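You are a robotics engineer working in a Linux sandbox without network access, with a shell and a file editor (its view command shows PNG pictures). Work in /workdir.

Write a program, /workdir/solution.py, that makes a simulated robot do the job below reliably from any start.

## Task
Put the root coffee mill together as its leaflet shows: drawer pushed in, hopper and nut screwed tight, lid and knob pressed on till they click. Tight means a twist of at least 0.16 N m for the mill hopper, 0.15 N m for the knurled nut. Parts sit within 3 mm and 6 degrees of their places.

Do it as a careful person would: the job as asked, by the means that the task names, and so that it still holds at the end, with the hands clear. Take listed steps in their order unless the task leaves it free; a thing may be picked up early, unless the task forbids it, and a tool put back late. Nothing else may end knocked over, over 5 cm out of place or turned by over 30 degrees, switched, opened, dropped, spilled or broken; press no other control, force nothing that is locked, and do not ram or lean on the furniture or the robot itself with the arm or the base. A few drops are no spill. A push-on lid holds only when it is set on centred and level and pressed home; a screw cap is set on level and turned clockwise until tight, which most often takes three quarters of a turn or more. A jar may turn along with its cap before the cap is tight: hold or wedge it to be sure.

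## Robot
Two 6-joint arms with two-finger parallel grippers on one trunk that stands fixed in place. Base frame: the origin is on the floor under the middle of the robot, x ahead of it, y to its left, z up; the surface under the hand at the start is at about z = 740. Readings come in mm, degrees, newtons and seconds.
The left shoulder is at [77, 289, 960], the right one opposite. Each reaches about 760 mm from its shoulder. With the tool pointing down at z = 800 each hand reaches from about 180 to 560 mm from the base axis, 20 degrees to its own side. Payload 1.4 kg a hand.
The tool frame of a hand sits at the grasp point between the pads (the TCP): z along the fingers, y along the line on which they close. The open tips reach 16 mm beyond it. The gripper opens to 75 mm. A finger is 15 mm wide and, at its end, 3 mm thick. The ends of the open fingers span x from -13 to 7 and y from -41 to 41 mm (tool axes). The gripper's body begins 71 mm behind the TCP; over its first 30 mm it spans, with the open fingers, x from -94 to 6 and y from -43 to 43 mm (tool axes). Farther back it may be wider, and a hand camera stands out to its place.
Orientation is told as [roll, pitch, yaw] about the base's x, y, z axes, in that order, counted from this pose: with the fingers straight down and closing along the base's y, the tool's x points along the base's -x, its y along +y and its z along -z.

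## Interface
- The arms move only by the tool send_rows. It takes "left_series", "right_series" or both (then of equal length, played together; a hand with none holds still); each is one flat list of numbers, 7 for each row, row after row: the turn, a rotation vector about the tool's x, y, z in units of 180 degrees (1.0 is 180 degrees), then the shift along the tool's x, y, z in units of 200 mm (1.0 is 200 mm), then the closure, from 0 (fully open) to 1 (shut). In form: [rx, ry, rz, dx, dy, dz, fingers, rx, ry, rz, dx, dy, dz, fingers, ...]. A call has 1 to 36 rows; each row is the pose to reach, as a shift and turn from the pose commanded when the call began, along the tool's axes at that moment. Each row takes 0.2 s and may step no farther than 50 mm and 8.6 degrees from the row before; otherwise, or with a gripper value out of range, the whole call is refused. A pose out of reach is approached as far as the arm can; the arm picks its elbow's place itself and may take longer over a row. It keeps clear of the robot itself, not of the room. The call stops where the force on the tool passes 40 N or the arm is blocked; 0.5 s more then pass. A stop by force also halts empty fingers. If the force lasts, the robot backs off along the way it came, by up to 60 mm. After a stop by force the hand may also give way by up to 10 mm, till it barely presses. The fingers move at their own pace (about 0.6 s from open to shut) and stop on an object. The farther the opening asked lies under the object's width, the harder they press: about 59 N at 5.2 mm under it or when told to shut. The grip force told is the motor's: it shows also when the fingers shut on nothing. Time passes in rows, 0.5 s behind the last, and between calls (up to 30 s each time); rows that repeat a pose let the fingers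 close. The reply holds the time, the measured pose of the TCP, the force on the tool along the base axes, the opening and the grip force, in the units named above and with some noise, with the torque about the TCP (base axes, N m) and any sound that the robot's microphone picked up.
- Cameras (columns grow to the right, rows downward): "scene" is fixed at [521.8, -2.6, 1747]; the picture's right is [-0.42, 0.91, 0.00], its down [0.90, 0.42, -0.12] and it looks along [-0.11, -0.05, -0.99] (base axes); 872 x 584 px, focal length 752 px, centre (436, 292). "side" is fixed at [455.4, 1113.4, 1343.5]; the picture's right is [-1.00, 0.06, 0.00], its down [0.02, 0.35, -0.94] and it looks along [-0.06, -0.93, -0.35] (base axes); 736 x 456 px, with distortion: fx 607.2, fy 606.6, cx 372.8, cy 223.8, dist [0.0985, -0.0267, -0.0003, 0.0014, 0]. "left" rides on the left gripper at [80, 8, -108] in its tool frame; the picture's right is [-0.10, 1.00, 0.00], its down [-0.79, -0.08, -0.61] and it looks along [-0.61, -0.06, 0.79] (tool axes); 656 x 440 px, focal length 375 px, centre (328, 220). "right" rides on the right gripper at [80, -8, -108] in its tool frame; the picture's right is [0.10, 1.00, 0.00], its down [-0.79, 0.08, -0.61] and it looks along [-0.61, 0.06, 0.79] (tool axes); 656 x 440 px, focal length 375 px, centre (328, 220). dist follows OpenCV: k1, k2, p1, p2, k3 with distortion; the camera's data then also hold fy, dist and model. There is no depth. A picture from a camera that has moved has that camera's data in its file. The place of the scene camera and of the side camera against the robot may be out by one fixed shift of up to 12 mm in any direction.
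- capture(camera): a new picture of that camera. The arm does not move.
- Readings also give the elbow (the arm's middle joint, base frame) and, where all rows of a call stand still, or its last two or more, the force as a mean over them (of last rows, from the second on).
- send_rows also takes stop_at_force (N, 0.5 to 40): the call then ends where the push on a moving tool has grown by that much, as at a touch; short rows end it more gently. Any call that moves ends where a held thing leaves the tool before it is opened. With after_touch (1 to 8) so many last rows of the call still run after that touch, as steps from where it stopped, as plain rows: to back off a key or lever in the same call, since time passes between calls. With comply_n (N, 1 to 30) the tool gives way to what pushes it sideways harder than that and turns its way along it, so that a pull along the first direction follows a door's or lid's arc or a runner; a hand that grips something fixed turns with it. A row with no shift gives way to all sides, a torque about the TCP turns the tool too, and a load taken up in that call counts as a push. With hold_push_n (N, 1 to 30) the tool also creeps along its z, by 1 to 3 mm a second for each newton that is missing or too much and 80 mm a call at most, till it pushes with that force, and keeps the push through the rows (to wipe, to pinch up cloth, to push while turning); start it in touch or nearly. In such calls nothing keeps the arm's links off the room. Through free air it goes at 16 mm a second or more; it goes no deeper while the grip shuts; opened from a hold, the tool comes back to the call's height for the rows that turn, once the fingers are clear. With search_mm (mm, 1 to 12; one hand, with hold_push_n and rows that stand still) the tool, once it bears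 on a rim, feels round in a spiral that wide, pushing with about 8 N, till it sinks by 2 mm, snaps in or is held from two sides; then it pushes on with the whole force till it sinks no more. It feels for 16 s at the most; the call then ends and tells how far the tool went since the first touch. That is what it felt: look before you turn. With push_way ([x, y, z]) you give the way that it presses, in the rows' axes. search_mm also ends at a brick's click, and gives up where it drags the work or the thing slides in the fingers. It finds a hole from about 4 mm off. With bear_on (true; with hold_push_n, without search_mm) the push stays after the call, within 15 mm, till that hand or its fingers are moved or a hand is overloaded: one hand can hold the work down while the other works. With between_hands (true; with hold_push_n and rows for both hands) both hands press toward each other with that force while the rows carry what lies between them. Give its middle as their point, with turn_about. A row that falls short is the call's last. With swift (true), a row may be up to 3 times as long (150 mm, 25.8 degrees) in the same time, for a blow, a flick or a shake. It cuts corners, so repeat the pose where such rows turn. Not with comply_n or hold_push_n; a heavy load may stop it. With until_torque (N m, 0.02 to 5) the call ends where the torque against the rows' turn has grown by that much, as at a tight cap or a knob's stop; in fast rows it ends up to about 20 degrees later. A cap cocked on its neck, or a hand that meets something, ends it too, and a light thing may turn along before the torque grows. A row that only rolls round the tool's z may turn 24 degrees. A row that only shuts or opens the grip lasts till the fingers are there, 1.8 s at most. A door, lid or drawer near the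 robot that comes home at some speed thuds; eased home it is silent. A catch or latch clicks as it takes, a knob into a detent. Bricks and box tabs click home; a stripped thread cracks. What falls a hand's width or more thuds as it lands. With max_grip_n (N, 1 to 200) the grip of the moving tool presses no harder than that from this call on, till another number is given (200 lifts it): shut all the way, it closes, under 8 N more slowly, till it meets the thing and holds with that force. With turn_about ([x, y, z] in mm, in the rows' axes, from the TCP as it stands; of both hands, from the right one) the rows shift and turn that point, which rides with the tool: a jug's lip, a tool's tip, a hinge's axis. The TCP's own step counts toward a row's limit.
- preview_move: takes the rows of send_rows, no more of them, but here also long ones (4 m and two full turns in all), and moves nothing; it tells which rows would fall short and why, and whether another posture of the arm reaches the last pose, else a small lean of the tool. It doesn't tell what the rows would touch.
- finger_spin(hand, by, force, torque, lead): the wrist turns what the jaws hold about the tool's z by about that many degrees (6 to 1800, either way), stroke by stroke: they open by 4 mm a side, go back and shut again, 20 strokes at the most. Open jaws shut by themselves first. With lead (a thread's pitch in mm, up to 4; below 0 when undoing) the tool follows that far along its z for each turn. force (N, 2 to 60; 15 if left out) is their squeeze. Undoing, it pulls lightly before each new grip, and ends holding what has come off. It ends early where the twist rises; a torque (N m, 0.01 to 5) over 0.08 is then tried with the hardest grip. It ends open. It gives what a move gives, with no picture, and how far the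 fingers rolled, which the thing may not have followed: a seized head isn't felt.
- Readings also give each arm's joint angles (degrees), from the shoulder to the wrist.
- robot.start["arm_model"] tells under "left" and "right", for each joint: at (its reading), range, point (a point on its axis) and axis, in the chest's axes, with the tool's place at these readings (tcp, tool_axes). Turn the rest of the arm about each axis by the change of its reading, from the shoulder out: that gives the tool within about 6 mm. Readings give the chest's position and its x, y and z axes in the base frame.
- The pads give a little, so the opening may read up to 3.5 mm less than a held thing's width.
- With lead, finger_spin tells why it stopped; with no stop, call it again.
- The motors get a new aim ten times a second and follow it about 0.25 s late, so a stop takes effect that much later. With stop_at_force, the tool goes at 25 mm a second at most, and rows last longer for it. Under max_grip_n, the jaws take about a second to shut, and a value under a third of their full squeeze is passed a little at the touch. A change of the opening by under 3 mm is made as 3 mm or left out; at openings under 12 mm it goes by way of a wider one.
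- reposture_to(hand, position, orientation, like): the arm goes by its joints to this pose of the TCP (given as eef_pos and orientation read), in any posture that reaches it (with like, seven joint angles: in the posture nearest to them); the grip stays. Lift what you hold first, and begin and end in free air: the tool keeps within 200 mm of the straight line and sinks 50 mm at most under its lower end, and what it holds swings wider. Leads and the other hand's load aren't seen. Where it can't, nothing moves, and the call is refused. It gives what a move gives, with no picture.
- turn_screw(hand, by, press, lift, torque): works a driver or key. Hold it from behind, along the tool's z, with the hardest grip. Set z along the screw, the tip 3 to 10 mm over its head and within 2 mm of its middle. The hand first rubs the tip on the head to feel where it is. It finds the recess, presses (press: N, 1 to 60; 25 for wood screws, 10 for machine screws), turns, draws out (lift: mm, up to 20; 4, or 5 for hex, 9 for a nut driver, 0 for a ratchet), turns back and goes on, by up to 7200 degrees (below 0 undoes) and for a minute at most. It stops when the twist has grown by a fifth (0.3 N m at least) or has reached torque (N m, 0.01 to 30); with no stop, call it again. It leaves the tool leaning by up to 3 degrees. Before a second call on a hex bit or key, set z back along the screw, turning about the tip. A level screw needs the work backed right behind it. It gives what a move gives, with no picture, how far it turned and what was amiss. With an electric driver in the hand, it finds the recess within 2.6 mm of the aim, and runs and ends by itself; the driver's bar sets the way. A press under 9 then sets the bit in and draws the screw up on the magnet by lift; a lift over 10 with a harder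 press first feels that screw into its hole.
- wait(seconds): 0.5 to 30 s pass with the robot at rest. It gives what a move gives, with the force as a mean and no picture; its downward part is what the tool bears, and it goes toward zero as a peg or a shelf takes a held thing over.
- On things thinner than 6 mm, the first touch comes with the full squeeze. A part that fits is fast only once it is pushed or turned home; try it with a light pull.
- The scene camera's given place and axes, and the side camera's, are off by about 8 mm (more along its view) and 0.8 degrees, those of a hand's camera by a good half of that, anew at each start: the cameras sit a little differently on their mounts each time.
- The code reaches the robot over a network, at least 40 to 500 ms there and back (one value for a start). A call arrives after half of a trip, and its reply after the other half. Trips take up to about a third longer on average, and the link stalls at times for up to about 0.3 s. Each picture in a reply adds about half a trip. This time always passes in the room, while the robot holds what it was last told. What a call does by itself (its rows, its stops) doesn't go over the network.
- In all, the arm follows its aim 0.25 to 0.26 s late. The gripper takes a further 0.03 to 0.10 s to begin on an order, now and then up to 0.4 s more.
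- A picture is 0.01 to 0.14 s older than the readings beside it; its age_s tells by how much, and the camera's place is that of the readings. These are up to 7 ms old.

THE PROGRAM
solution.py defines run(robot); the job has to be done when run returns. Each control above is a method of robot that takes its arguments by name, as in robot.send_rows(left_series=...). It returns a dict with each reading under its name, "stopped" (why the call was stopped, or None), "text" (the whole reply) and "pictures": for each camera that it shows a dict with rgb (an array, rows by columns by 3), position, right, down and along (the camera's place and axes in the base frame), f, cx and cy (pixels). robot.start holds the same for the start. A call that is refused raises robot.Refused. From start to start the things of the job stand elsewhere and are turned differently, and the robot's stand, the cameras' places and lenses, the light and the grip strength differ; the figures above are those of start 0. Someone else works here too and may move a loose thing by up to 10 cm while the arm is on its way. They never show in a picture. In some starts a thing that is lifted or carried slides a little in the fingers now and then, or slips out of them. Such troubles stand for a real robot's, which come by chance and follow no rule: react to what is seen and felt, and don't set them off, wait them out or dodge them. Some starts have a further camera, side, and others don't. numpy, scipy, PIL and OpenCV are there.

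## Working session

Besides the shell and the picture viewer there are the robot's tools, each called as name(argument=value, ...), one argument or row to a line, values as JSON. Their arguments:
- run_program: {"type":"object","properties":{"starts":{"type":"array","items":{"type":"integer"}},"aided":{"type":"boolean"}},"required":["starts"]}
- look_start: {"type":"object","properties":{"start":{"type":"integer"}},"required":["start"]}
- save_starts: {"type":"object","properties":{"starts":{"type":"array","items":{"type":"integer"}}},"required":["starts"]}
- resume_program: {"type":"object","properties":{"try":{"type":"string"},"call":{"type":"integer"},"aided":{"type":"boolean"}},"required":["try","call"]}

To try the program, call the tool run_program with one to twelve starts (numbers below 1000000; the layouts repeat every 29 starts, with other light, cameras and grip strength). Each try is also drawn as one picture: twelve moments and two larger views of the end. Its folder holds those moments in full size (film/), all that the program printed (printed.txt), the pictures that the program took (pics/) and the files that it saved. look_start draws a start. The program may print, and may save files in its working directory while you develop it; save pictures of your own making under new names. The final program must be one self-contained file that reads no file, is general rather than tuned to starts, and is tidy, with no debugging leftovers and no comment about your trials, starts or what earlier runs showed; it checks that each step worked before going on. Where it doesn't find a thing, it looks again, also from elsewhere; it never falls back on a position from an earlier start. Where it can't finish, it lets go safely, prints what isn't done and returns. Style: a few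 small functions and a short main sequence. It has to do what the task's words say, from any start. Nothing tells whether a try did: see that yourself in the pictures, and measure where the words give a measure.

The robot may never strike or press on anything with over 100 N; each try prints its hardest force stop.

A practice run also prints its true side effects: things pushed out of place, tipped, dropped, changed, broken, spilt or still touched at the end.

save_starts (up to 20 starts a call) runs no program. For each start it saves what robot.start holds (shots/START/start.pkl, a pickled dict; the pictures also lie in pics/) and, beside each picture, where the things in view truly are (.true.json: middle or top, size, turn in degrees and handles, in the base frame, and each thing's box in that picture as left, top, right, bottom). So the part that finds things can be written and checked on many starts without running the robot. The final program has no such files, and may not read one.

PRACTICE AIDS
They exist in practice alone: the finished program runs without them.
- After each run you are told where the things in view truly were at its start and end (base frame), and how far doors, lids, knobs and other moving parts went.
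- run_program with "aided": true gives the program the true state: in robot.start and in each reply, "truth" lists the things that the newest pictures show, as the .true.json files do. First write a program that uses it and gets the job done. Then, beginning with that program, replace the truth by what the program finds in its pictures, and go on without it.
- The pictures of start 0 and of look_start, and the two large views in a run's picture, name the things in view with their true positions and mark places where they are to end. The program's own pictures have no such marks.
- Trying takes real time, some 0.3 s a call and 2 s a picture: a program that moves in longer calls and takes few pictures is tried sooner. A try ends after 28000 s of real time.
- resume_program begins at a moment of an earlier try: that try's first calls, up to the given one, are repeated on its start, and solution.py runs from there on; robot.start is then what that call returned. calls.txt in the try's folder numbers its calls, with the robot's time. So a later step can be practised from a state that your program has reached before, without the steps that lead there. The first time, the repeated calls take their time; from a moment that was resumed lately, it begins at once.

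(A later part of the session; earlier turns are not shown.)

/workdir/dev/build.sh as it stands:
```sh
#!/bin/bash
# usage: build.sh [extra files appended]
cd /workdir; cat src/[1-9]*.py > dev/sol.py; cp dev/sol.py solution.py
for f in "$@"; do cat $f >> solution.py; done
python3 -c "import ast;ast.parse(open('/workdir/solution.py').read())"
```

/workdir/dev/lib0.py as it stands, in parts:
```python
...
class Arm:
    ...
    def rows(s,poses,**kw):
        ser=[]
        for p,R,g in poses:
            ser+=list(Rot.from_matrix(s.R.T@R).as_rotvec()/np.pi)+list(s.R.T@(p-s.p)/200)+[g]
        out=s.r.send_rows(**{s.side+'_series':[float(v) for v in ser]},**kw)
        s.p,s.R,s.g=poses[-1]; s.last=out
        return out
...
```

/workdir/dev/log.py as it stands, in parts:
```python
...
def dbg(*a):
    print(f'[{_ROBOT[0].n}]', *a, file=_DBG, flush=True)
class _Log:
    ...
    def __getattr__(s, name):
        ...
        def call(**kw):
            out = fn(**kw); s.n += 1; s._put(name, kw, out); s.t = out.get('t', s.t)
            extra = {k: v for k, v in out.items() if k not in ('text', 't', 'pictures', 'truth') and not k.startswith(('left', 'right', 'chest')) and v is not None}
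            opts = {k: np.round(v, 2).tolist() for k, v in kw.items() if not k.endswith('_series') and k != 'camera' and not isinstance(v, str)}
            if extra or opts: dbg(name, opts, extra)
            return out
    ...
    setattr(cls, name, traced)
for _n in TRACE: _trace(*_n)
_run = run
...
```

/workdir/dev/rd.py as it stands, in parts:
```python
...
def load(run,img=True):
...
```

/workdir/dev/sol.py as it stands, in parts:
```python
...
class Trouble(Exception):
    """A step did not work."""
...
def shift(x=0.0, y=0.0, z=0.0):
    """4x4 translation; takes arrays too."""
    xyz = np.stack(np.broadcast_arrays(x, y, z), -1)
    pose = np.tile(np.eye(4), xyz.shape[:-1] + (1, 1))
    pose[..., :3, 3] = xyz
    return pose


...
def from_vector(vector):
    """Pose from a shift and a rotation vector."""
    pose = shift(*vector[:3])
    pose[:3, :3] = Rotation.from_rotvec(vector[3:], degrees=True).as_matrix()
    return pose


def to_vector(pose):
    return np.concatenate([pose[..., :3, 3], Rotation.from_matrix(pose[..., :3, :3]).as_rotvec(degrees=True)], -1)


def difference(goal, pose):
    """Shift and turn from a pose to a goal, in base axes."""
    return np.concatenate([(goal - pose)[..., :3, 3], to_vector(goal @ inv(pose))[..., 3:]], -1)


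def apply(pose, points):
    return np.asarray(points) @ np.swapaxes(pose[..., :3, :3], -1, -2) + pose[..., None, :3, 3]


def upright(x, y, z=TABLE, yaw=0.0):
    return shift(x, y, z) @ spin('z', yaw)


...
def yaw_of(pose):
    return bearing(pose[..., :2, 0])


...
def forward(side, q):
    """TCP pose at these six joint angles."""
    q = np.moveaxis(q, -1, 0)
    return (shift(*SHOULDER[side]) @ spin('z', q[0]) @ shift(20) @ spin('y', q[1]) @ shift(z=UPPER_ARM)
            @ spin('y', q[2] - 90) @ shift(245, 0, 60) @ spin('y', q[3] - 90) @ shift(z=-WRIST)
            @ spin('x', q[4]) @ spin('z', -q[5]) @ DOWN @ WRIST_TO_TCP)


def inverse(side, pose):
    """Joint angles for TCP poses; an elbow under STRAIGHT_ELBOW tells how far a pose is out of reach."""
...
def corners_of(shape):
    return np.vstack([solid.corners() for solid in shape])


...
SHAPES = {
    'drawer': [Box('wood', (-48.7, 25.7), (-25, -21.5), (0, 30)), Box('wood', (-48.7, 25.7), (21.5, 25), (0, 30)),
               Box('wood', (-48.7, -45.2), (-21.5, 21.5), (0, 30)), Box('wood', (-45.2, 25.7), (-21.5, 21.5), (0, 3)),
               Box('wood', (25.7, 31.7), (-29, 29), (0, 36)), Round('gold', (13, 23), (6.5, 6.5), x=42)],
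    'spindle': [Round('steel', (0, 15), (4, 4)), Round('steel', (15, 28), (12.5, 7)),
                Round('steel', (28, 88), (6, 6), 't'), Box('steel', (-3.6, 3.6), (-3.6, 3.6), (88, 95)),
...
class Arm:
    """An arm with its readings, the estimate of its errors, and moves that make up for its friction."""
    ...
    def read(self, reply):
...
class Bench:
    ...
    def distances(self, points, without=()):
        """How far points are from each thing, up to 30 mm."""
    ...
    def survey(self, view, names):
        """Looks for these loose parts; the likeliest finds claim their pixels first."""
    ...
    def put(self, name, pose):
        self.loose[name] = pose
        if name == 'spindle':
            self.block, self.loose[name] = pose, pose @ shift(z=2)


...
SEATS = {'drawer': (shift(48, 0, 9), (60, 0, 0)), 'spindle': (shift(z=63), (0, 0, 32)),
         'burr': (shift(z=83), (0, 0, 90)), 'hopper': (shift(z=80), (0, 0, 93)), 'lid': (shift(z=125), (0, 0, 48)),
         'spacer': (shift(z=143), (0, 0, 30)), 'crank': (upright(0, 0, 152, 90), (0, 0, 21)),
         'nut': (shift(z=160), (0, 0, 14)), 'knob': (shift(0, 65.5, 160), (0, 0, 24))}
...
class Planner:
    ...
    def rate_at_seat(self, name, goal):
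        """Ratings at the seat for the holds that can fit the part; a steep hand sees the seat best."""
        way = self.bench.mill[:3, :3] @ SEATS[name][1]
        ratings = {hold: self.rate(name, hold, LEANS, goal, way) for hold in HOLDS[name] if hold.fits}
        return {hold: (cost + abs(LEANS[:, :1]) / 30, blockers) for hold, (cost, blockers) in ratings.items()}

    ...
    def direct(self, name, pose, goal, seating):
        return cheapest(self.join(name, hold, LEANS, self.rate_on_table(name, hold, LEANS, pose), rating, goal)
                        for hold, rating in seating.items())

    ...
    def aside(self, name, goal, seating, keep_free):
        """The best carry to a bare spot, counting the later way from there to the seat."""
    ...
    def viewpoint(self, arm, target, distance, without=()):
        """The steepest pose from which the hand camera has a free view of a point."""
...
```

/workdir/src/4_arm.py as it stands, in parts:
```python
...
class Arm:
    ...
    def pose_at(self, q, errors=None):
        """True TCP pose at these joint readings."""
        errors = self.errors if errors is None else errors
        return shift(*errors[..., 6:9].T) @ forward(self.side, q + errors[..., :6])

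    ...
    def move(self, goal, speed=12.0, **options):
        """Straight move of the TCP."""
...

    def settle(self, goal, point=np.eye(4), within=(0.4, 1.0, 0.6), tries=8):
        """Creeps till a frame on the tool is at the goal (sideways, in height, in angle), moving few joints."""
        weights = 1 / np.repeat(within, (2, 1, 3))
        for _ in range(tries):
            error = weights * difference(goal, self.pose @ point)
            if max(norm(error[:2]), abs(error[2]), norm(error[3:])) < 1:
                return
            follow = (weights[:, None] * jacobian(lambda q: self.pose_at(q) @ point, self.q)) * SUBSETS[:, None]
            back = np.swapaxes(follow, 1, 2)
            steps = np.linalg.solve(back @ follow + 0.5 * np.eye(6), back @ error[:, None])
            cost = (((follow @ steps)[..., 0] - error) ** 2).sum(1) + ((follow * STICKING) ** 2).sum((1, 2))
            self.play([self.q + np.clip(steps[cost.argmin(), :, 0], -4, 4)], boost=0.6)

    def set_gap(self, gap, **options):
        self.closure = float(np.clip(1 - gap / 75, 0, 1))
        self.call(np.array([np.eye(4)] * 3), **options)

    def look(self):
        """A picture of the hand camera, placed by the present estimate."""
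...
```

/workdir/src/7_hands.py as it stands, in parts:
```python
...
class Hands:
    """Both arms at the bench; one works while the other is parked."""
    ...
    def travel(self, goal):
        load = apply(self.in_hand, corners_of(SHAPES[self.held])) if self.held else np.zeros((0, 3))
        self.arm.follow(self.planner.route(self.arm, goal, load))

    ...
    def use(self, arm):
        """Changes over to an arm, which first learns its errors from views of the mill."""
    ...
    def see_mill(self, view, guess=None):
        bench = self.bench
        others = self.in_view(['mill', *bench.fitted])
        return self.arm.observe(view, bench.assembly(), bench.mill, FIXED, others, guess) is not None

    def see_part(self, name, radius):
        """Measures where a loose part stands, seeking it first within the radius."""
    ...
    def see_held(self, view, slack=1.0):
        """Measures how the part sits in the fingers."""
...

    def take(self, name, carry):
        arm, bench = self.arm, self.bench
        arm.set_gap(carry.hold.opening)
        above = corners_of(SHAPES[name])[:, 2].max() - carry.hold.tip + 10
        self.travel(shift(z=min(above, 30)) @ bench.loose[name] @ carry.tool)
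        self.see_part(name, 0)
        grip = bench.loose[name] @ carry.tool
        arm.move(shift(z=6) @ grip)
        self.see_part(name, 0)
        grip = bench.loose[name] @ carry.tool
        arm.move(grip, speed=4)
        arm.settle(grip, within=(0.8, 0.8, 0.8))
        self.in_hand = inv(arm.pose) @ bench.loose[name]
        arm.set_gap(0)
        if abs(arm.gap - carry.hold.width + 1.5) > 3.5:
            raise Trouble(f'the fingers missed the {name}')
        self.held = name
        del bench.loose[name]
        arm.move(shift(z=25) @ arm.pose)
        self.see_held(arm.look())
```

View /tmp/a.png

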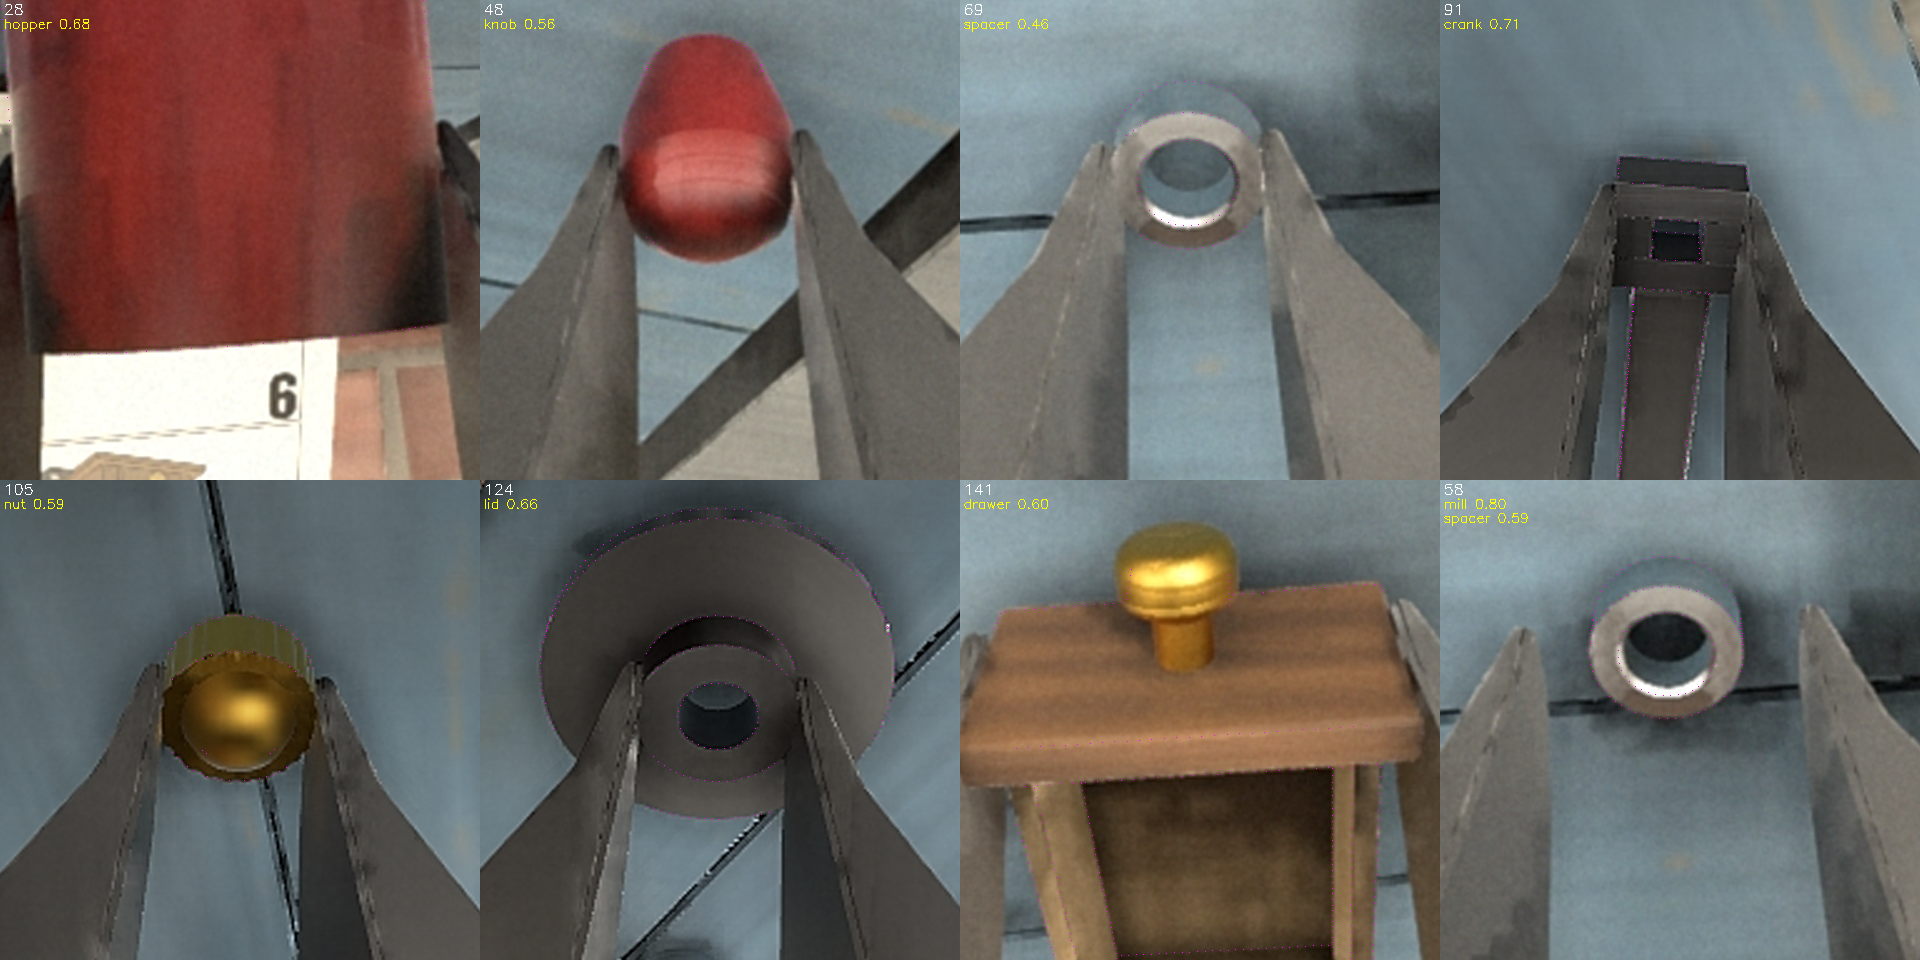

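```bash
cd /workdir; cat > /tmp/c.py <<'E'
import sys; sys.path.insert(0,'/workdir/dev')
from sol import *; import rd,types
np.set_printoptions(precision=2,suppress=True,linewidth=200)
L=rd.load(10,False); r=types.SimpleNamespace(start=L[0][2])
for side,lo,hi in (('left',15,27),('left',37,47),('left',57,68),('right',83,90),('right',114,123)):
    a=Arm(r,side); print(side)
    for n in range(lo,hi):
        if L[n][0]!='send_rows': continue
        q0=a.q; a.read(L[n][2]); rows=np.reshape(L[n][1][side+'_series'],(-1,7))
        if n==lo: continue
        p0=forward(side,q0); cmd=p0@from_vector(np.r_[rows[-1,3:6]*200,rows[-1,:3]*180])
        print(n,len(rows),'cmd',inverse(side,cmd)-q0,'got',a.q-q0,'dxyz',difference(a.pose,p0)[:3],'F',a.force)
E
python3 /tmp/c.py
```

```text
left
17 4 cmd [-0.01  0.81 -2.09  1.4  -1.44  1.27] got [-0.06  0.17 -0.03 -0.12 -0.22  0.29] dxyz [-0.57 -0.91 -1.41] F [-3.6  2.3  2.7]
18 1 cmd [-0.    0.05  2.15 -2.19  1.39 -1.16] got [-0.07  0.39  0.59 -1.11  0.21 -0.1 ] dxyz [-0.4 -0.1 -5.6] F [-0.7  1.2  3.8]
19 1 cmd [-0.  -0.   0.  -0.   0.3 -0. ] got [ 0.01 -0.06  0.2  -0.42  0.1  -0.2 ] dxyz [ 0.69 -0.1   0.41] F [3.1 0.2 2.9]
20 1 cmd [-0.   -0.    0.   -0.    0.21 -0.  ] got [-0.05  0.41  0.07 -0.03  0.79 -0.  ] dxyz [-0.51  2.21 -5.1 ] F [-7.3  4.8  3.4]
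21 1 cmd [-0.    0.05 -2.66  2.8  -1.29 -0.  ] got [ 0.02  0.08 -0.53  0.88 -0.3  -0.2 ] dxyz [-1.07 -0.32  0.39] F [-10.3   6.6   1.9]
22 1 cmd [-0.01 -0.02 -1.17  1.07 -0.15  1.07] got [ 0.03  0.2  -2.19  1.61 -0.29  0.3 ] dxyz [ 3.1 -2.1  8.6] F [-10.8   7.2   2. ]
23 1 cmd [-0.    0.03  1.46  0.02 -0.01 -0.01] got [-0.03 -0.09  0.22  0.51 -0.   -0.  ] dxyz [-2.23  0.82 -1.89] F [-5.2  2.5  1.2]
24 1 cmd [ 0.    0.   -0.01  0.01  1.08  0.  ] got [-0.01 -0.05  0.18  0.1   0.19  0.1 ] dxyz [-0.56  0.88 -0.92] F [-2.7  1.4  1.8]
25 1 cmd [ 0.   -0.   -0.    0.   -0.   -0.92] got [-0.    0.01  0.   -0.   -0.   -0.1 ] dxyz [-0.1 -0.1 -0.1] F [-2.4  2.1  2.4]
26 2 cmd [ 0.  0. -0.  0.  0. -0.] got [-0.01  0.02 -0.01 -0.01  0.1  -0.  ] dxyz [ 0.09  0.1  -0.1 ] F [-2.3  1.8  3. ]
left
39 4 cmd [-0.55 -0.04  1.61 -1.39 -0.15 -0.08] got [-0.17 -0.11  2.31 -1.93  0.01 -0.2 ] dxyz [-3.61 -0.6  -9.19] F [-5.4  3.2  3. ]
40 1 cmd [-0.    0.04 -1.74  0.03  0.26  1.12] got [ 0.    0.11 -0.37 -0.01 -0.    0.3 ] dxyz [ 1.52 -0.31  0.78] F [-13.4   5.4   0.4]
41 1 cmd [ 0.    0.01 -0.42  1.86  0.25 -0.97] got [-0.07 -0.05 -0.29  0.09  0.61 -0.2 ] dxyz [1.49 0.4  1.81] F [-6.6  3.   0.4]
42 1 cmd [ 0.    0.   -0.    0.36  0.   -0.12] got [ 0.06  0.04 -0.05  0.21 -0.01 -0.  ] dxyz [-0.52  0.81 -0.29] F [-8.5  2.9  1.2]
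43 1 cmd [-0.    0.   -0.01  0.01 -1.23  0.  ] got [-0.05  0.11 -0.7   0.95 -0.19  0.  ] dxyz [-1.09 -0.71  1.88] F [-13.1   4.6   1.3]
44 1 cmd [ 0.01  0.02  1.42 -1.52 -0.    0.01] got [ 0.04 -0.18  0.37 -0.54 -0.02 -0.21] dxyz [ 0.99 -0.19  0.21] F [ 1.3 -1.   2.7]
45 1 cmd [ 0.   -0.    0.29 -0.    0.    0.94] got [ 0.03  0.09  0.2  -0.2  -0.09  0.2 ] dxyz [-0.4  0.3 -1.7] F [-4.4  0.9  2.5]
46 2 cmd [ 0.  0. -0.  0.  0. -0.] got [-0.03 -0.17  0.35 -0.26 -0.01  0.1 ] dxyz [-0.19 -0.2  -0.  ] F [ 9.  -2.6  5.3]
left
59 4 cmd [ 0.57  1.01 -2.26 -0.05 -0.9  -1.42] got [ 0.23  1.14 -1.31 -0.14 -0.13 -0.71] dxyz [ 3.5  -1.39 -4.29] F [-9.9  6.9  1.4]
60 1 cmd [-0.56 -0.04  1.87 -0.04  0.01  1.3 ] got [-0.22 -0.12  0.4  -0.08 -0.07  0.51] dxyz [-2.   -0.51 -0.5 ] F [-0.2  0.7  2.4]
61 1 cmd [ 0.4  -0.02  0.28 -0.01 -0.01 -0.  ] got [0.11 0.05 0.25 0.02 0.07 0.19] dxyz [-0.59  1.91 -1.2 ] F [-0.9  0.   2.4]
62 1 cmd [-0.41  0.01 -0.02  0.01  0.01 -1.06] got [-0.13  0.09  0.02  0.03 -0.07 -0.29] dxyz [-1.3  -0.81 -0.7 ] F [-1.   1.4  2.1]
63 1 cmd [ 0.41  0.03 -1.51  1.7  -0.01 -0.01] got [ 0.08  0.07 -0.16  1.04 -0.01 -0.  ] dxyz [-2.71  2.61  1.  ] F [-8.9  6.1  2. ]
64 1 cmd [-0.   -0.   -0.36 -1.61 -0.01  0.02] got [ 0.07  0.14 -0.72 -0.38 -0.01 -0.1 ] dxyz [ 4.3  -2.5   0.89] F [-5.9  4.1  1.4]
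65 1 cmd [ 0.    0.   -0.    0.   -0.   -0.06] got [-0.02 -0.    0.04 -0.32  0.03  0.01] dxyz [ 0.89 -0.71 -0.39] F [-5.4  3.4  1.7]
66 1 cmd [ 0.   -0.    0.    1.51  0.01 -0.02] got [ 0.06  0.01  0.01  0.3  -0.11 -0.  ] dxyz [-1.   0.9  0.2] F [-2.3  2.   1.1]
67 2 cmd [-0. -0. -0.  0. -0. -0.] got [-0.03 -0.    0.    0.01 -0.01 -0.  ] dxyz [-0.2 -0.2 -0. ] F [-2.1  2.9  1.5]
right
85 4 cmd [-0.06  0.16  1.27 -1.46  0.13 -0.99] got [-0.28 -0.02  1.65 -1.74  0.47 -0.21] dxyz [-1.3  -2.78 -6.11] F [1.6 3.  3.5]
86 1 cmd [ 0.49  0.01 -0.01  0.   -0.01  0.82] got [ 0.22  0.04 -0.   -0.02  0.    0.  ] dxyz [-1.3   0.9  -0.29] F [2.  2.7 4.5]
87 1 cmd [-0.47 -0.   -0.01  0.01  0.01  0.24] got [-0.21  0.   -0.   -0.   -0.    0.1 ] dxyz [ 1.2 -0.8  0. ] F [3.  2.4 5.1]
88 1 cmd [ 0.41  0.    0.01 -0.   -0.01  0.15] got [ 0.12 -0.01 -0.01  0.    0.01  0.  ] dxyz [-0.7  0.6  0.1] F [2.2 2.4 3.7]
89 2 cmd [ 0.  0. -0.  0. -0.  0.] got [ 0.09  0.02 -0.01 -0.02 -0.    0.1 ] dxyz [-0.5  0.5 -0.1] F [1.6 0.8 4.7]
right
116 4 cmd [ 0.27  0.63  0.45 -0.76  0.08  1.3 ] got [ 0.23  0.2   1.25 -1.45  0.27  0.49] dxyz [-3.52  0.7  -6.59] F [ 0.1 -1.8  2.7]
117 1 cmd [-0.   -0.   -0.    0.    0.   -1.56] got [ 0.13  0.28  0.01  0.03  0.11 -0.19] dxyz [-1.49  0.3  -2.01] F [-3.5 -3.   3.2]
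118 1 cmd [ 0.    0.03 -1.69  0.03 -1.68 -0.01] got [ 0.02  0.28 -0.98  0.07 -0.39 -0.3 ] dxyz [4.6  2.2  1.51] F [-6.5 -5.2  2. ]
119 1 cmd [-0.47 -0.    0.01  2.03  0.01  0.96] got [-0.15 -0.02 -0.09  1.02 -0.22 -0.  ] dxyz [-1.8  -3.69  1.2 ] F [-4.6 -4.3  1.3]
120 1 cmd [-0.    0.   -0.01  0.01  1.4  -0.92] got [-0.05 -0.02  0.01  0.22  0.22 -0.09] dxyz [-0.79 -0.4   0.19] F [-3.8 -3.3  2.3]
121 1 cmd [-0.   -0.    0.   -1.44  0.34  0.96] got [ 0.    0.07 -0.03 -0.21  0.3   0.1 ] dxyz [-0.   1.2 -0.7] F [-5.4 -4.2  2.3]
122 2 cmd [ 0.  0. -0.  0.  0. -0.] got [ 0.06 -0.01 -0.04 -0.14 -0.02  0.09] dxyz [0.39 0.9  0.1 ] F [-4.1 -3.2  1.2]
```

```bash
cd /workdir; python3 - <<'E'
p='src/4_arm.py'; s=open(p).read()
s=s.replace('''    def settle(self, goal, point=np.eye(4), within=(0.4, 1.0, 0.6), tries=8):
        """Creeps till a frame on the tool is at the goal (sideways, in height, in angle), moving few joints."""
        weights = 1 / np.repeat(within, (2, 1, 3))
        for _ in range(tries):
            error = weights * difference(goal, self.pose @ point)
            if max(norm(error[:2]), abs(error[2]), norm(error[3:])) < 1:
                return''','''    def settle(self, goal, point=np.eye(4), within=(0.5, 2.0, 1.2, 3.0), tries=6):
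        """Creeps till a frame on the tool is at the goal (sideways, in height, tilt and yaw), moving few joints."""
        weights = 1 / np.repeat(within, (2, 1, 2, 1))
        for _ in range(tries):
            error = weights * difference(goal, self.pose @ point)
            if max(norm(error[:2]), abs(error[2]), norm(error[3:5]), abs(error[5])) < 1:
                return''')
s=s.replace('''    def set_gap(self''','''    def press(self, way, force, rows=6, **options):
        """Pushes along a way, given in base axes."""
        self.call(np.array([np.eye(4)] * (rows + 1)), hold_push_n=force, push_way=(way @ self.pose[:3, :3]).tolist(), **options)

    def set_gap(self''')
open(p,'w').write(s)
p='src/7_hands.py'; s=open(p).read()
i=s.index("    def take(")
s=s[:i]+'''    def take(self, name, carry):
        arm, bench = self.arm, self.bench
        arm.set_gap(carry.hold.opening)
        above = corners_of(SHAPES[name])[:, 2].max() - carry.hold.tip + 10
        self.travel(shift(z=np.clip(above, 20, 30)) @ bench.loose[name] @ carry.tool)
        self.see_part(name, 0)
        grip = bench.loose[name] @ carry.tool
        arm.move(grip, speed=8)
        self.see_part(name, 0)
        arm.settle(bench.loose[name] @ carry.tool, within=(1.8, 1.2, 2, 3), tries=4)
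        self.in_hand = inv(arm.pose) @ bench.loose[name]
        arm.set_gap(0)
        if abs(arm.gap - carry.hold.width + 1.5) > 3.5:
            raise Trouble(f'the fingers missed the {name}')
        self.held, self.hold = name, carry.hold
        del bench.loose[name]
        arm.move(shift(z=25) @ arm.pose)
        self.see_held(arm.look())

    def carry_to(self, goal):
        self.travel(goal @ inv(self.in_hand))

    def line_up(self, goal, within=(0.5, 2.0, 1.2, 3.0)):
        """Brings the held part to a pose at the mill, by sight."""
        arm = self.arm
        for _ in range(3):
            view = arm.look()
            self.see_mill(view)
            self.see_held(view)
            before = arm.q
            arm.settle(goal, self.in_hand, within)
            if arm.q is before:
                break

    def release(self):
        """Opens the fingers and tells where the part was left."""
        pose = self.arm.pose @ self.in_hand
        self.arm.set_gap(self.hold.opening)
        self.held = None
        return pose

    def put_down(self, goal):
        name, arm = self.held, self.arm
        self.carry_to(shift(z=20) @ goal)
        arm.move(shift(z=-1) @ goal @ inv(self.in_hand), speed=6)
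        pose = self.release()
        self.bench.put(name, upright(*pose[:2, 3], yaw=yaw_of(pose)))
        arm.move(shift(z=25) @ arm.pose)
'''
open(p,'w').write(s)
E
cat > src/8_job.py <<'E'


# ---------------------------------------------------------------- the steps of the job

UP = np.array([0, 0, 1.0])


def inspect(hands, name):
    pose = hands.bench.loose[name]
    hands.travel(hands.planner.viewpoint(hands.arm, pose[:3, 3] + (0, 0, 12), 190, [name]))
    hands.see_part(name, 40)


def drawer_lane(bench):
    return apply(bench.mill, [(x, y, 10) for x in range(55, 170, 10) for y in range(-30, 31, 10)])


def set_aside(hands, name, keep_free):
    planner, bench = hands.planner, hands.bench
    goal = bench.mill @ SEATS[name][0]
    carry = planner.aside(name, goal, planner.rate_at_seat(name, goal), keep_free)
    hands.use(carry.arm)
    inspect(hands, name)
    hands.take(name, carry)
    hands.put_down(carry.goal)


def fetch(hands, name):
    """Takes a part and brings it before its seat; returns the pose it is to have there."""
    planner, bench = hands.planner, hands.bench
    goal = bench.mill @ SEATS[name][0]
    carry = planner.direct(name, bench.loose[name], goal, planner.rate_at_seat(name, goal))
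    dbg(name, carry.arm.side, carry.lean, carry.heading, carry.cost, carry.blockers)
    hands.use(carry.arm)
    inspect(hands, name)
    hands.take(name, carry)
    hands.carry_to(shift(*bench.mill[:3, :3] @ SEATS[name][1]) @ carry.goal)
    return carry.goal
E
cat > /tmp/e1.py <<'E'


TRACE=[(Hands,n) for n in ('use','take','line_up','see_part','release','put_down')]
def where(h,tag=''):
    p=inv(h.bench.mill)@h.arm.pose@h.in_hand; dbg('   AT',tag,p[:3,3],to_vector(p)[3:5],f'yaw {yaw_of(p):.1f}','gap',h.arm.gap,'F',h.arm.force)
def seen(h,tag=''):
    v=h.arm.look(); h.see_mill(v); h.see_held(v); where(h,tag)
def run(robot):
    h=Hands(robot); b=h.bench; P=h.planner
    b.survey(b.overview,list(SHAPES))
    lane=drawer_lane(b)
    for n,d in b.distances(lane).items():
        if n in b.loose and n!='drawer' and d.min()<8: set_aside(h,n,lane)
    goal=fetch(h,'drawer'); arm=h.arm; out=b.mill[:3,0]
    h.line_up(shift(*60*out)@shift(z=0.5)@goal,(0.5,0.6,0.8,0.7)); where(h)
    arm.move(shift(*50*out)@shift(z=0.5)@goal@inv(h.in_hand),speed=5); seen(h)
    h.line_up(shift(*50*out)@shift(z=0.5)@goal,(0.5,0.6,0.8,0.7)); where(h)
    arm.press(-out,8,rows=6,search_mm=4); dbg(arm.reply['text'][:300]); seen(h)
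    h.release(); arm.move(shift(*20*out)@shift(z=30)@arm.pose); arm.look()
E
python3 - <<'E'
p='/workdir/dev/log.py'; s=open(p).read()
s=s.replace("if extra or opts:","if name != 'capture' and (extra or opts):")
s=s.replace("for _n in TRACE","""_follow = Arm.follow
def _f(self, path, *a, **k):
    q0 = self.q; _follow(self, path, *a, **k)
    dbg('  follow', self.side[0], (path[-1] - q0).round(0), 'miss', (self.q - path[-1]).round(2).tolist(), difference(self.pose, self.pose_at(path[-1]))[:3])
Arm.follow = _f
for _n in TRACE""")
open(p,'w').write(s)
E
dev/build.sh /tmp/e1.py dev/log.py
```

```text
(no output)
```

run_program(
  starts=[0],
)

```text
start 0: the program ran to its end; ended at 143 s after 86 calls; force stops 0; side effects: mill drawer is still touched; picture: runs/011_start0/film.png
truly, at the start (base frame, mm): mill drawer middle [452.0, 117.0, 758.0], turned -143.0 degrees; burr spindle middle [376.0, -180.0, 794.0], turned -166.0 degrees; ring burr middle [597.0, -118.0, 748.0], turned 80.0 degrees; spacer ring middle [425.0, 39.0, 744.0], turned -42.0 degrees; mill crank middle [332.0, 39.0, 753.0], turned 14.0 degrees; mill hopper middle [651.0, -40.0, 765.0], turned -172.0 degrees; hopper lid middle [403.0, -62.0, 749.0], turned -170.0 degrees; knurled nut middle [280.0, -126.0, 748.0], turned 88.0 degrees; crank knob middle [581.0, 102.0, 754.0], turned -159.0 degrees; spindle block middle [376.0, -180.0, 748.0], turned -166.0 degrees; roof peg middle [181.0, -380.0, 760.0], turned -135.0 degrees; peg block middle [164.0, -397.0, 751.0], turned -135.0 degrees; coffee mill leaflet middle [665.0, -279.0, 873.0], turned -131.0 degrees; vent cowl middle [206.0, -475.0, 755.0], turned -135.0 degrees; root coffee carton middle [627.0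, 278.0, 750.0], turned -38.0 degrees
truly, at the end (base frame, mm): mill drawer middle [430.0, -47.0, 774.0], turned -135.0 degrees; burr spindle middle [376.0, -180.0, 794.0], turned -166.0 degrees; ring burr middle [597.0, -118.0, 748.0], turned 80.0 degrees; spacer ring middle [425.0, 39.0, 744.0], turned -42.0 degrees; mill crank middle [332.0, 39.0, 753.0], turned 14.0 degrees; mill hopper middle [651.0, -40.0, 765.0], turned -172.0 degrees; hopper lid middle [309.0, -55.0, 749.0], turned 160.0 degrees; knurled nut middle [280.0, -126.0, 748.0], turned 88.0 degrees; crank knob middle [581.0, 102.0, 754.0], turned -159.0 degrees; spindle block middle [376.0, -180.0, 748.0], turned -166.0 degrees; root drying tray middle [83.0, -507.0, 751.0], turned -135.0 degrees; vent cowl middle [206.0, -475.0, 755.0], turned -135.0 degrees; roof peg middle [181.0, -380.0, 760.0], turned -135.0 degrees; peg block middle [164.0, -397.0, 751.0], turned -135.0 degrees; coffee mill leaflet middle [665.0, -279.0, 873.0], turned -131.0 degrees; root coffee carton middle [627.0, 278.0, 750.0], turned -38.0 degrees
```

```bash
cd /workdir; tail -n +8 runs/011_start0/dbg.txt | cut -c1-170
```

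```text
[8]   follow r [ -0.  18. -14.  -5.  -1.  -2.] miss [0.03, -1.09, -0.59, 0.37, -1.27, 0.53] [ 3.4 -1.9 11.1]
[9]   fit mill s=0.59 n=727 d=[ 1.   0.6 -1.5 -0.1 -0.6 -0.1]
[10]   follow r [ 11. -14.  29.  -9.   1.  -1.] miss [-0.27, 0.82, 0.32, -0.45, 0.28, 0.27] [-0.5 -1.3 -6.8]
[10] t=31 see_part lid 40
[11]   fit mill s=0.49 n=927 d=[-3.   3.7 -0.7  0.2  0.6  0.4]
[11]   fit lid s=0.68 n=354 d=[ 0.2  0.4 -0.  -0.  -0.1 -0. ]
[11] t=31 take lid
[13]   follow r [  5.   9.   1. -10.   0. -36.] miss [-0.1, -0.1, -1.1, 0.75, -0.16, 0.1] [3.5 1.3 5. ]
[13] t=36 see_part lid 0
[14]   fit mill s=0.46 n=351 d=[-1.2  0.9  1.2 -0.1 -0.1  0. ]
[14]   fit lid s=0.74 n=339 d=[ 0.3  0.2 -0.2 -0.  -0.1 -0. ]
[15]   follow r [ 0.  2.  2. -4.  0.  0.] miss [-0.2, -0.59, 1.01, -1.11, 0.27, 0.01] [ 0.7 -0.3 -0. ]
[15] t=38 see_part lid 0
[16]   fit mill s=0.47 n=271 d=[-0.4  0.4  0.   0.   0.  -0. ]
[16]   fit lid s=0.68 n=313 d=[-0.1  0.   0.3  0.1 -0.1 -0. ]
[18]   follow r [ 0. -3. -1.  4.  0.  0.] miss [0.09, 1.25, -0.8, 0.6, 0.0, 0.2] [-1.7 -0.3 -5.6]
[19]   fit lid s=0.66 n=265 d=[ 1.2 -0.2  0.8  0.4 -0.2 -0. ]
[19] t=42 put_down
[20]   follow r [  6. -12.  23. -11.  -0.  36.] miss [-0.04, -0.88, 0.22, 0.08, -0.25, -0.41] [ 1.5 -0.3  4.5]
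[21]   follow r [ 0.  4.  1. -4.  0.  0.] miss [0.02, -0.28, 0.27, -0.37, 0.08, 0.2] [0.1 0.8 0.6]
[21] t=46 release
[23]   follow r [ 0. -3. -1.  4.  0.  0.] miss [-0.09, 0.92, -0.49, 0.56, 0.11, 0.0] [-1.2 -1.5 -3.5]
[23] drawer left [0. 0.] 270 2.3858090720746774 []
[23] t=49 use
[25]   follow r [-120.  -49.   -2.   35.   -0.    2.] miss [0.25, 0.8, 0.04, -0.36, -0.47, 0.11] [ 0.4 -2.7 -3. ]
[26]   follow l [-118.   58.  -53.   -5.   -1.    1.] miss [-0.39, 1.99, -2.72, 2.32, -0.85, 0.83] [-4.6 -2.7 -4.2]
[27]   fit mill s=0.53 n=965 d=[ 1.6 -3.2 -5.8  0.3  3.2  0.1]
[28]   follow l [  1.   5.  11. -25.  -2.   2.] miss [-0.02, -1.03, -1.13, 0.22, 0.6, -0.25] [ 4.9 -2.5 15.6]
[29]   fit mill s=0.48 n=673 d=[-1.9  2.3  1.5 -0.1  0.  -0.1]
[30]   follow l [18. -2. 15. 14.  0. -0.] miss [0.47, 0.12, -0.44, -0.18, 0.49, -0.15] [4.4 3.4 0.5]
[30] t=72 see_part drawer 40
[31]   fit mill s=0.38 n=163 d=[-4.  -2.1  0.1 -0.2  0.1 -0.2]
[31]   fit drawer s=0.59 n=579 d=[ 0.9 -0.7 -2.1  0.2  0.1 -1.2]
[31] t=72 take drawer
[33]   follow l [  6.  -6.  17. -10.  -0. -55.] miss [-0.43, 0.18, -0.75, 0.93, -0.45, 0.38] [-1.6 -4.   2.2]
[33] t=78 see_part drawer 0
[34]   fit drawer s=0.55 n=575 d=[-0.2  0.2 -0.9 -0.6 -0.4 -0.1]
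[35]   follow l [ 1.  1.  3. -5.  0. -0.] miss [-0.14, -0.21, 0.11, -0.54, 0.07, -0.25] [ 1.9 -1.5  0.8]
[35] t=80 see_part drawer 0
[36]   fit drawer s=0.49 n=559 d=[ 0.5  0.6 -0.5 -0.  -0.2  0. ]
[39]   follow l [ 0. -3. -2.  4.  0.  0.] miss [0.11, 0.91, 0.15, 0.7, 0.0, -0.0] [-5.8  2.5 -6.4]
[40]   fit drawer s=0.53 n=471 d=[-0.  -0.2  1.4 -0.1 -0.1 -0. ]
[41]   follow l [-19.   9. -14.   4.   0. -27.] miss [-0.25, -0.84, 0.08, 0.07, 0.45, 0.14] [ 0.7 -1.4  5.9]
[41] t=87 line_up
[42]   fit mill s=0.30 n=324 d=[-5.6  0.1  2.   0.1  0.2 -1. ]
[42]   fit drawer s=0.49 n=472 d=[-0.1  0.   0.   0.1  0.1  0.1]
[49]   fit mill s=0.35 n=289 d=[-6.3 -1.   1.8  0.4 -0.  -1.2]
[49]   fit drawer s=0.52 n=472 d=[-0. -0.  0. -0.  0.  0.]
[56]   fit mill s=0.32 n=312 d=[-5.9 -0.4  1.6  0.1  0.3 -1.1]
[56]   fit drawer s=0.52 n=472 d=[ 0. -0.  0.  0.  0. -0.]
[62]    AT  [107.9  -0.    8. ] [1.1 0.8] yaw -0.1 gap 5.7 F [-4.1  2.9  0.9]
[63]   follow l [-1.  3. -6.  4.  1. -1.] miss [0.42, -0.46, -0.11, 0.44, -0.46, -0.05] [1.6 1.5 4.5]
[64]   fit mill s=0.54 n=276 d=[-6.1 -2.6  1.7 -0.1  0.3 -0.4]
[64]   fit drawer s=0.50 n=472 d=[ 0.2 -0.3  0.2 -0.3 -0.4 -0.2]
[64]    AT  [95.  -7.4 12.6] [0.1 0.9] yaw 0.7 gap 5.7 F [-8.9  6.7  1.5]
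[64] t=104 line_up
[65]   fit mill s=0.54 n=273 d=[-0.2 -0.2  0.2 -0.2  0.1  0. ]
[65]   fit drawer s=0.52 n=472 d=[ 0.2 -0.1 -0.3 -0.3 -0.2 -0. ]
[71]   fit mill s=0.46 n=332 d=[-0.2  0.4  0.1 -0.   0.1 -0.1]
[71]   fit drawer s=0.48 n=472 d=[-0.3  0.4 -0.1  0.3  0.2  0.1]
[75]   fit mill s=0.45 n=337 d=[ 1.3  1.   0.6 -0.1  0.   0.1]
[75]   fit drawer s=0.48 n=472 d=[-0.1  0.   0.1  0.1  0.1  0. ]
[81]    AT  [97.9 -0.   8.9] [ 0.2 -0.5] yaw 0.6 gap 5.7 F [-5.1  3.5 -0.2]
[82] send_rows {'hold_push_n': 8, 'push_way': [0.02, -1.0, -0.01], 'search_mm': 4} {'the left tool went since the first touch': [0.0, -0.2, 0.0]}
[82] t: 138.9
left_eef_pos: [412.5, -26.1, 801.7]
left_orientation: [10.1, 4.5, 43.4]
left_contact_force: [-5.3, 5.1, 6.1]
left_mean force: [-6.32, 5.78, 5.4]
left_ft_torque: [-0.1, -0.19, 0.07]
left_finger_gap: 5.7
left_grip_force: 59.0
left_joint angles: [36.7, 78.2, 0.0, 21.0, 91.6, 87.3, 79.5]
left_e
[83]   fit mill s=0.42 n=369 d=[-1.1 -1.7 -0.4 -0.1 -0.1 -0.2]
[83]   fit drawer s=0.49 n=425 d=[ 0.7 -0.   0.1  0.5 -1.2 -0.2]
[83]    AT  [92.9  0.1 15.6] [ 0.1 -8. ] yaw 0.2 gap 5.7 F [-5.3  5.1  6.1]
[83] t=139 release
[85]   follow l [  0. -14.  22.  -7.   0.   0.] miss [-0.15, -0.77, 4.95, -9.91, 0.15, -0.07] [ 16.6 -12.8 -17.9]
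```

```bash
cd /workdir; python3 dev/ov.py 011 42 64 75 83 -k2 -z1.5 -w800 -c328,200
```

```text
(no output)
```

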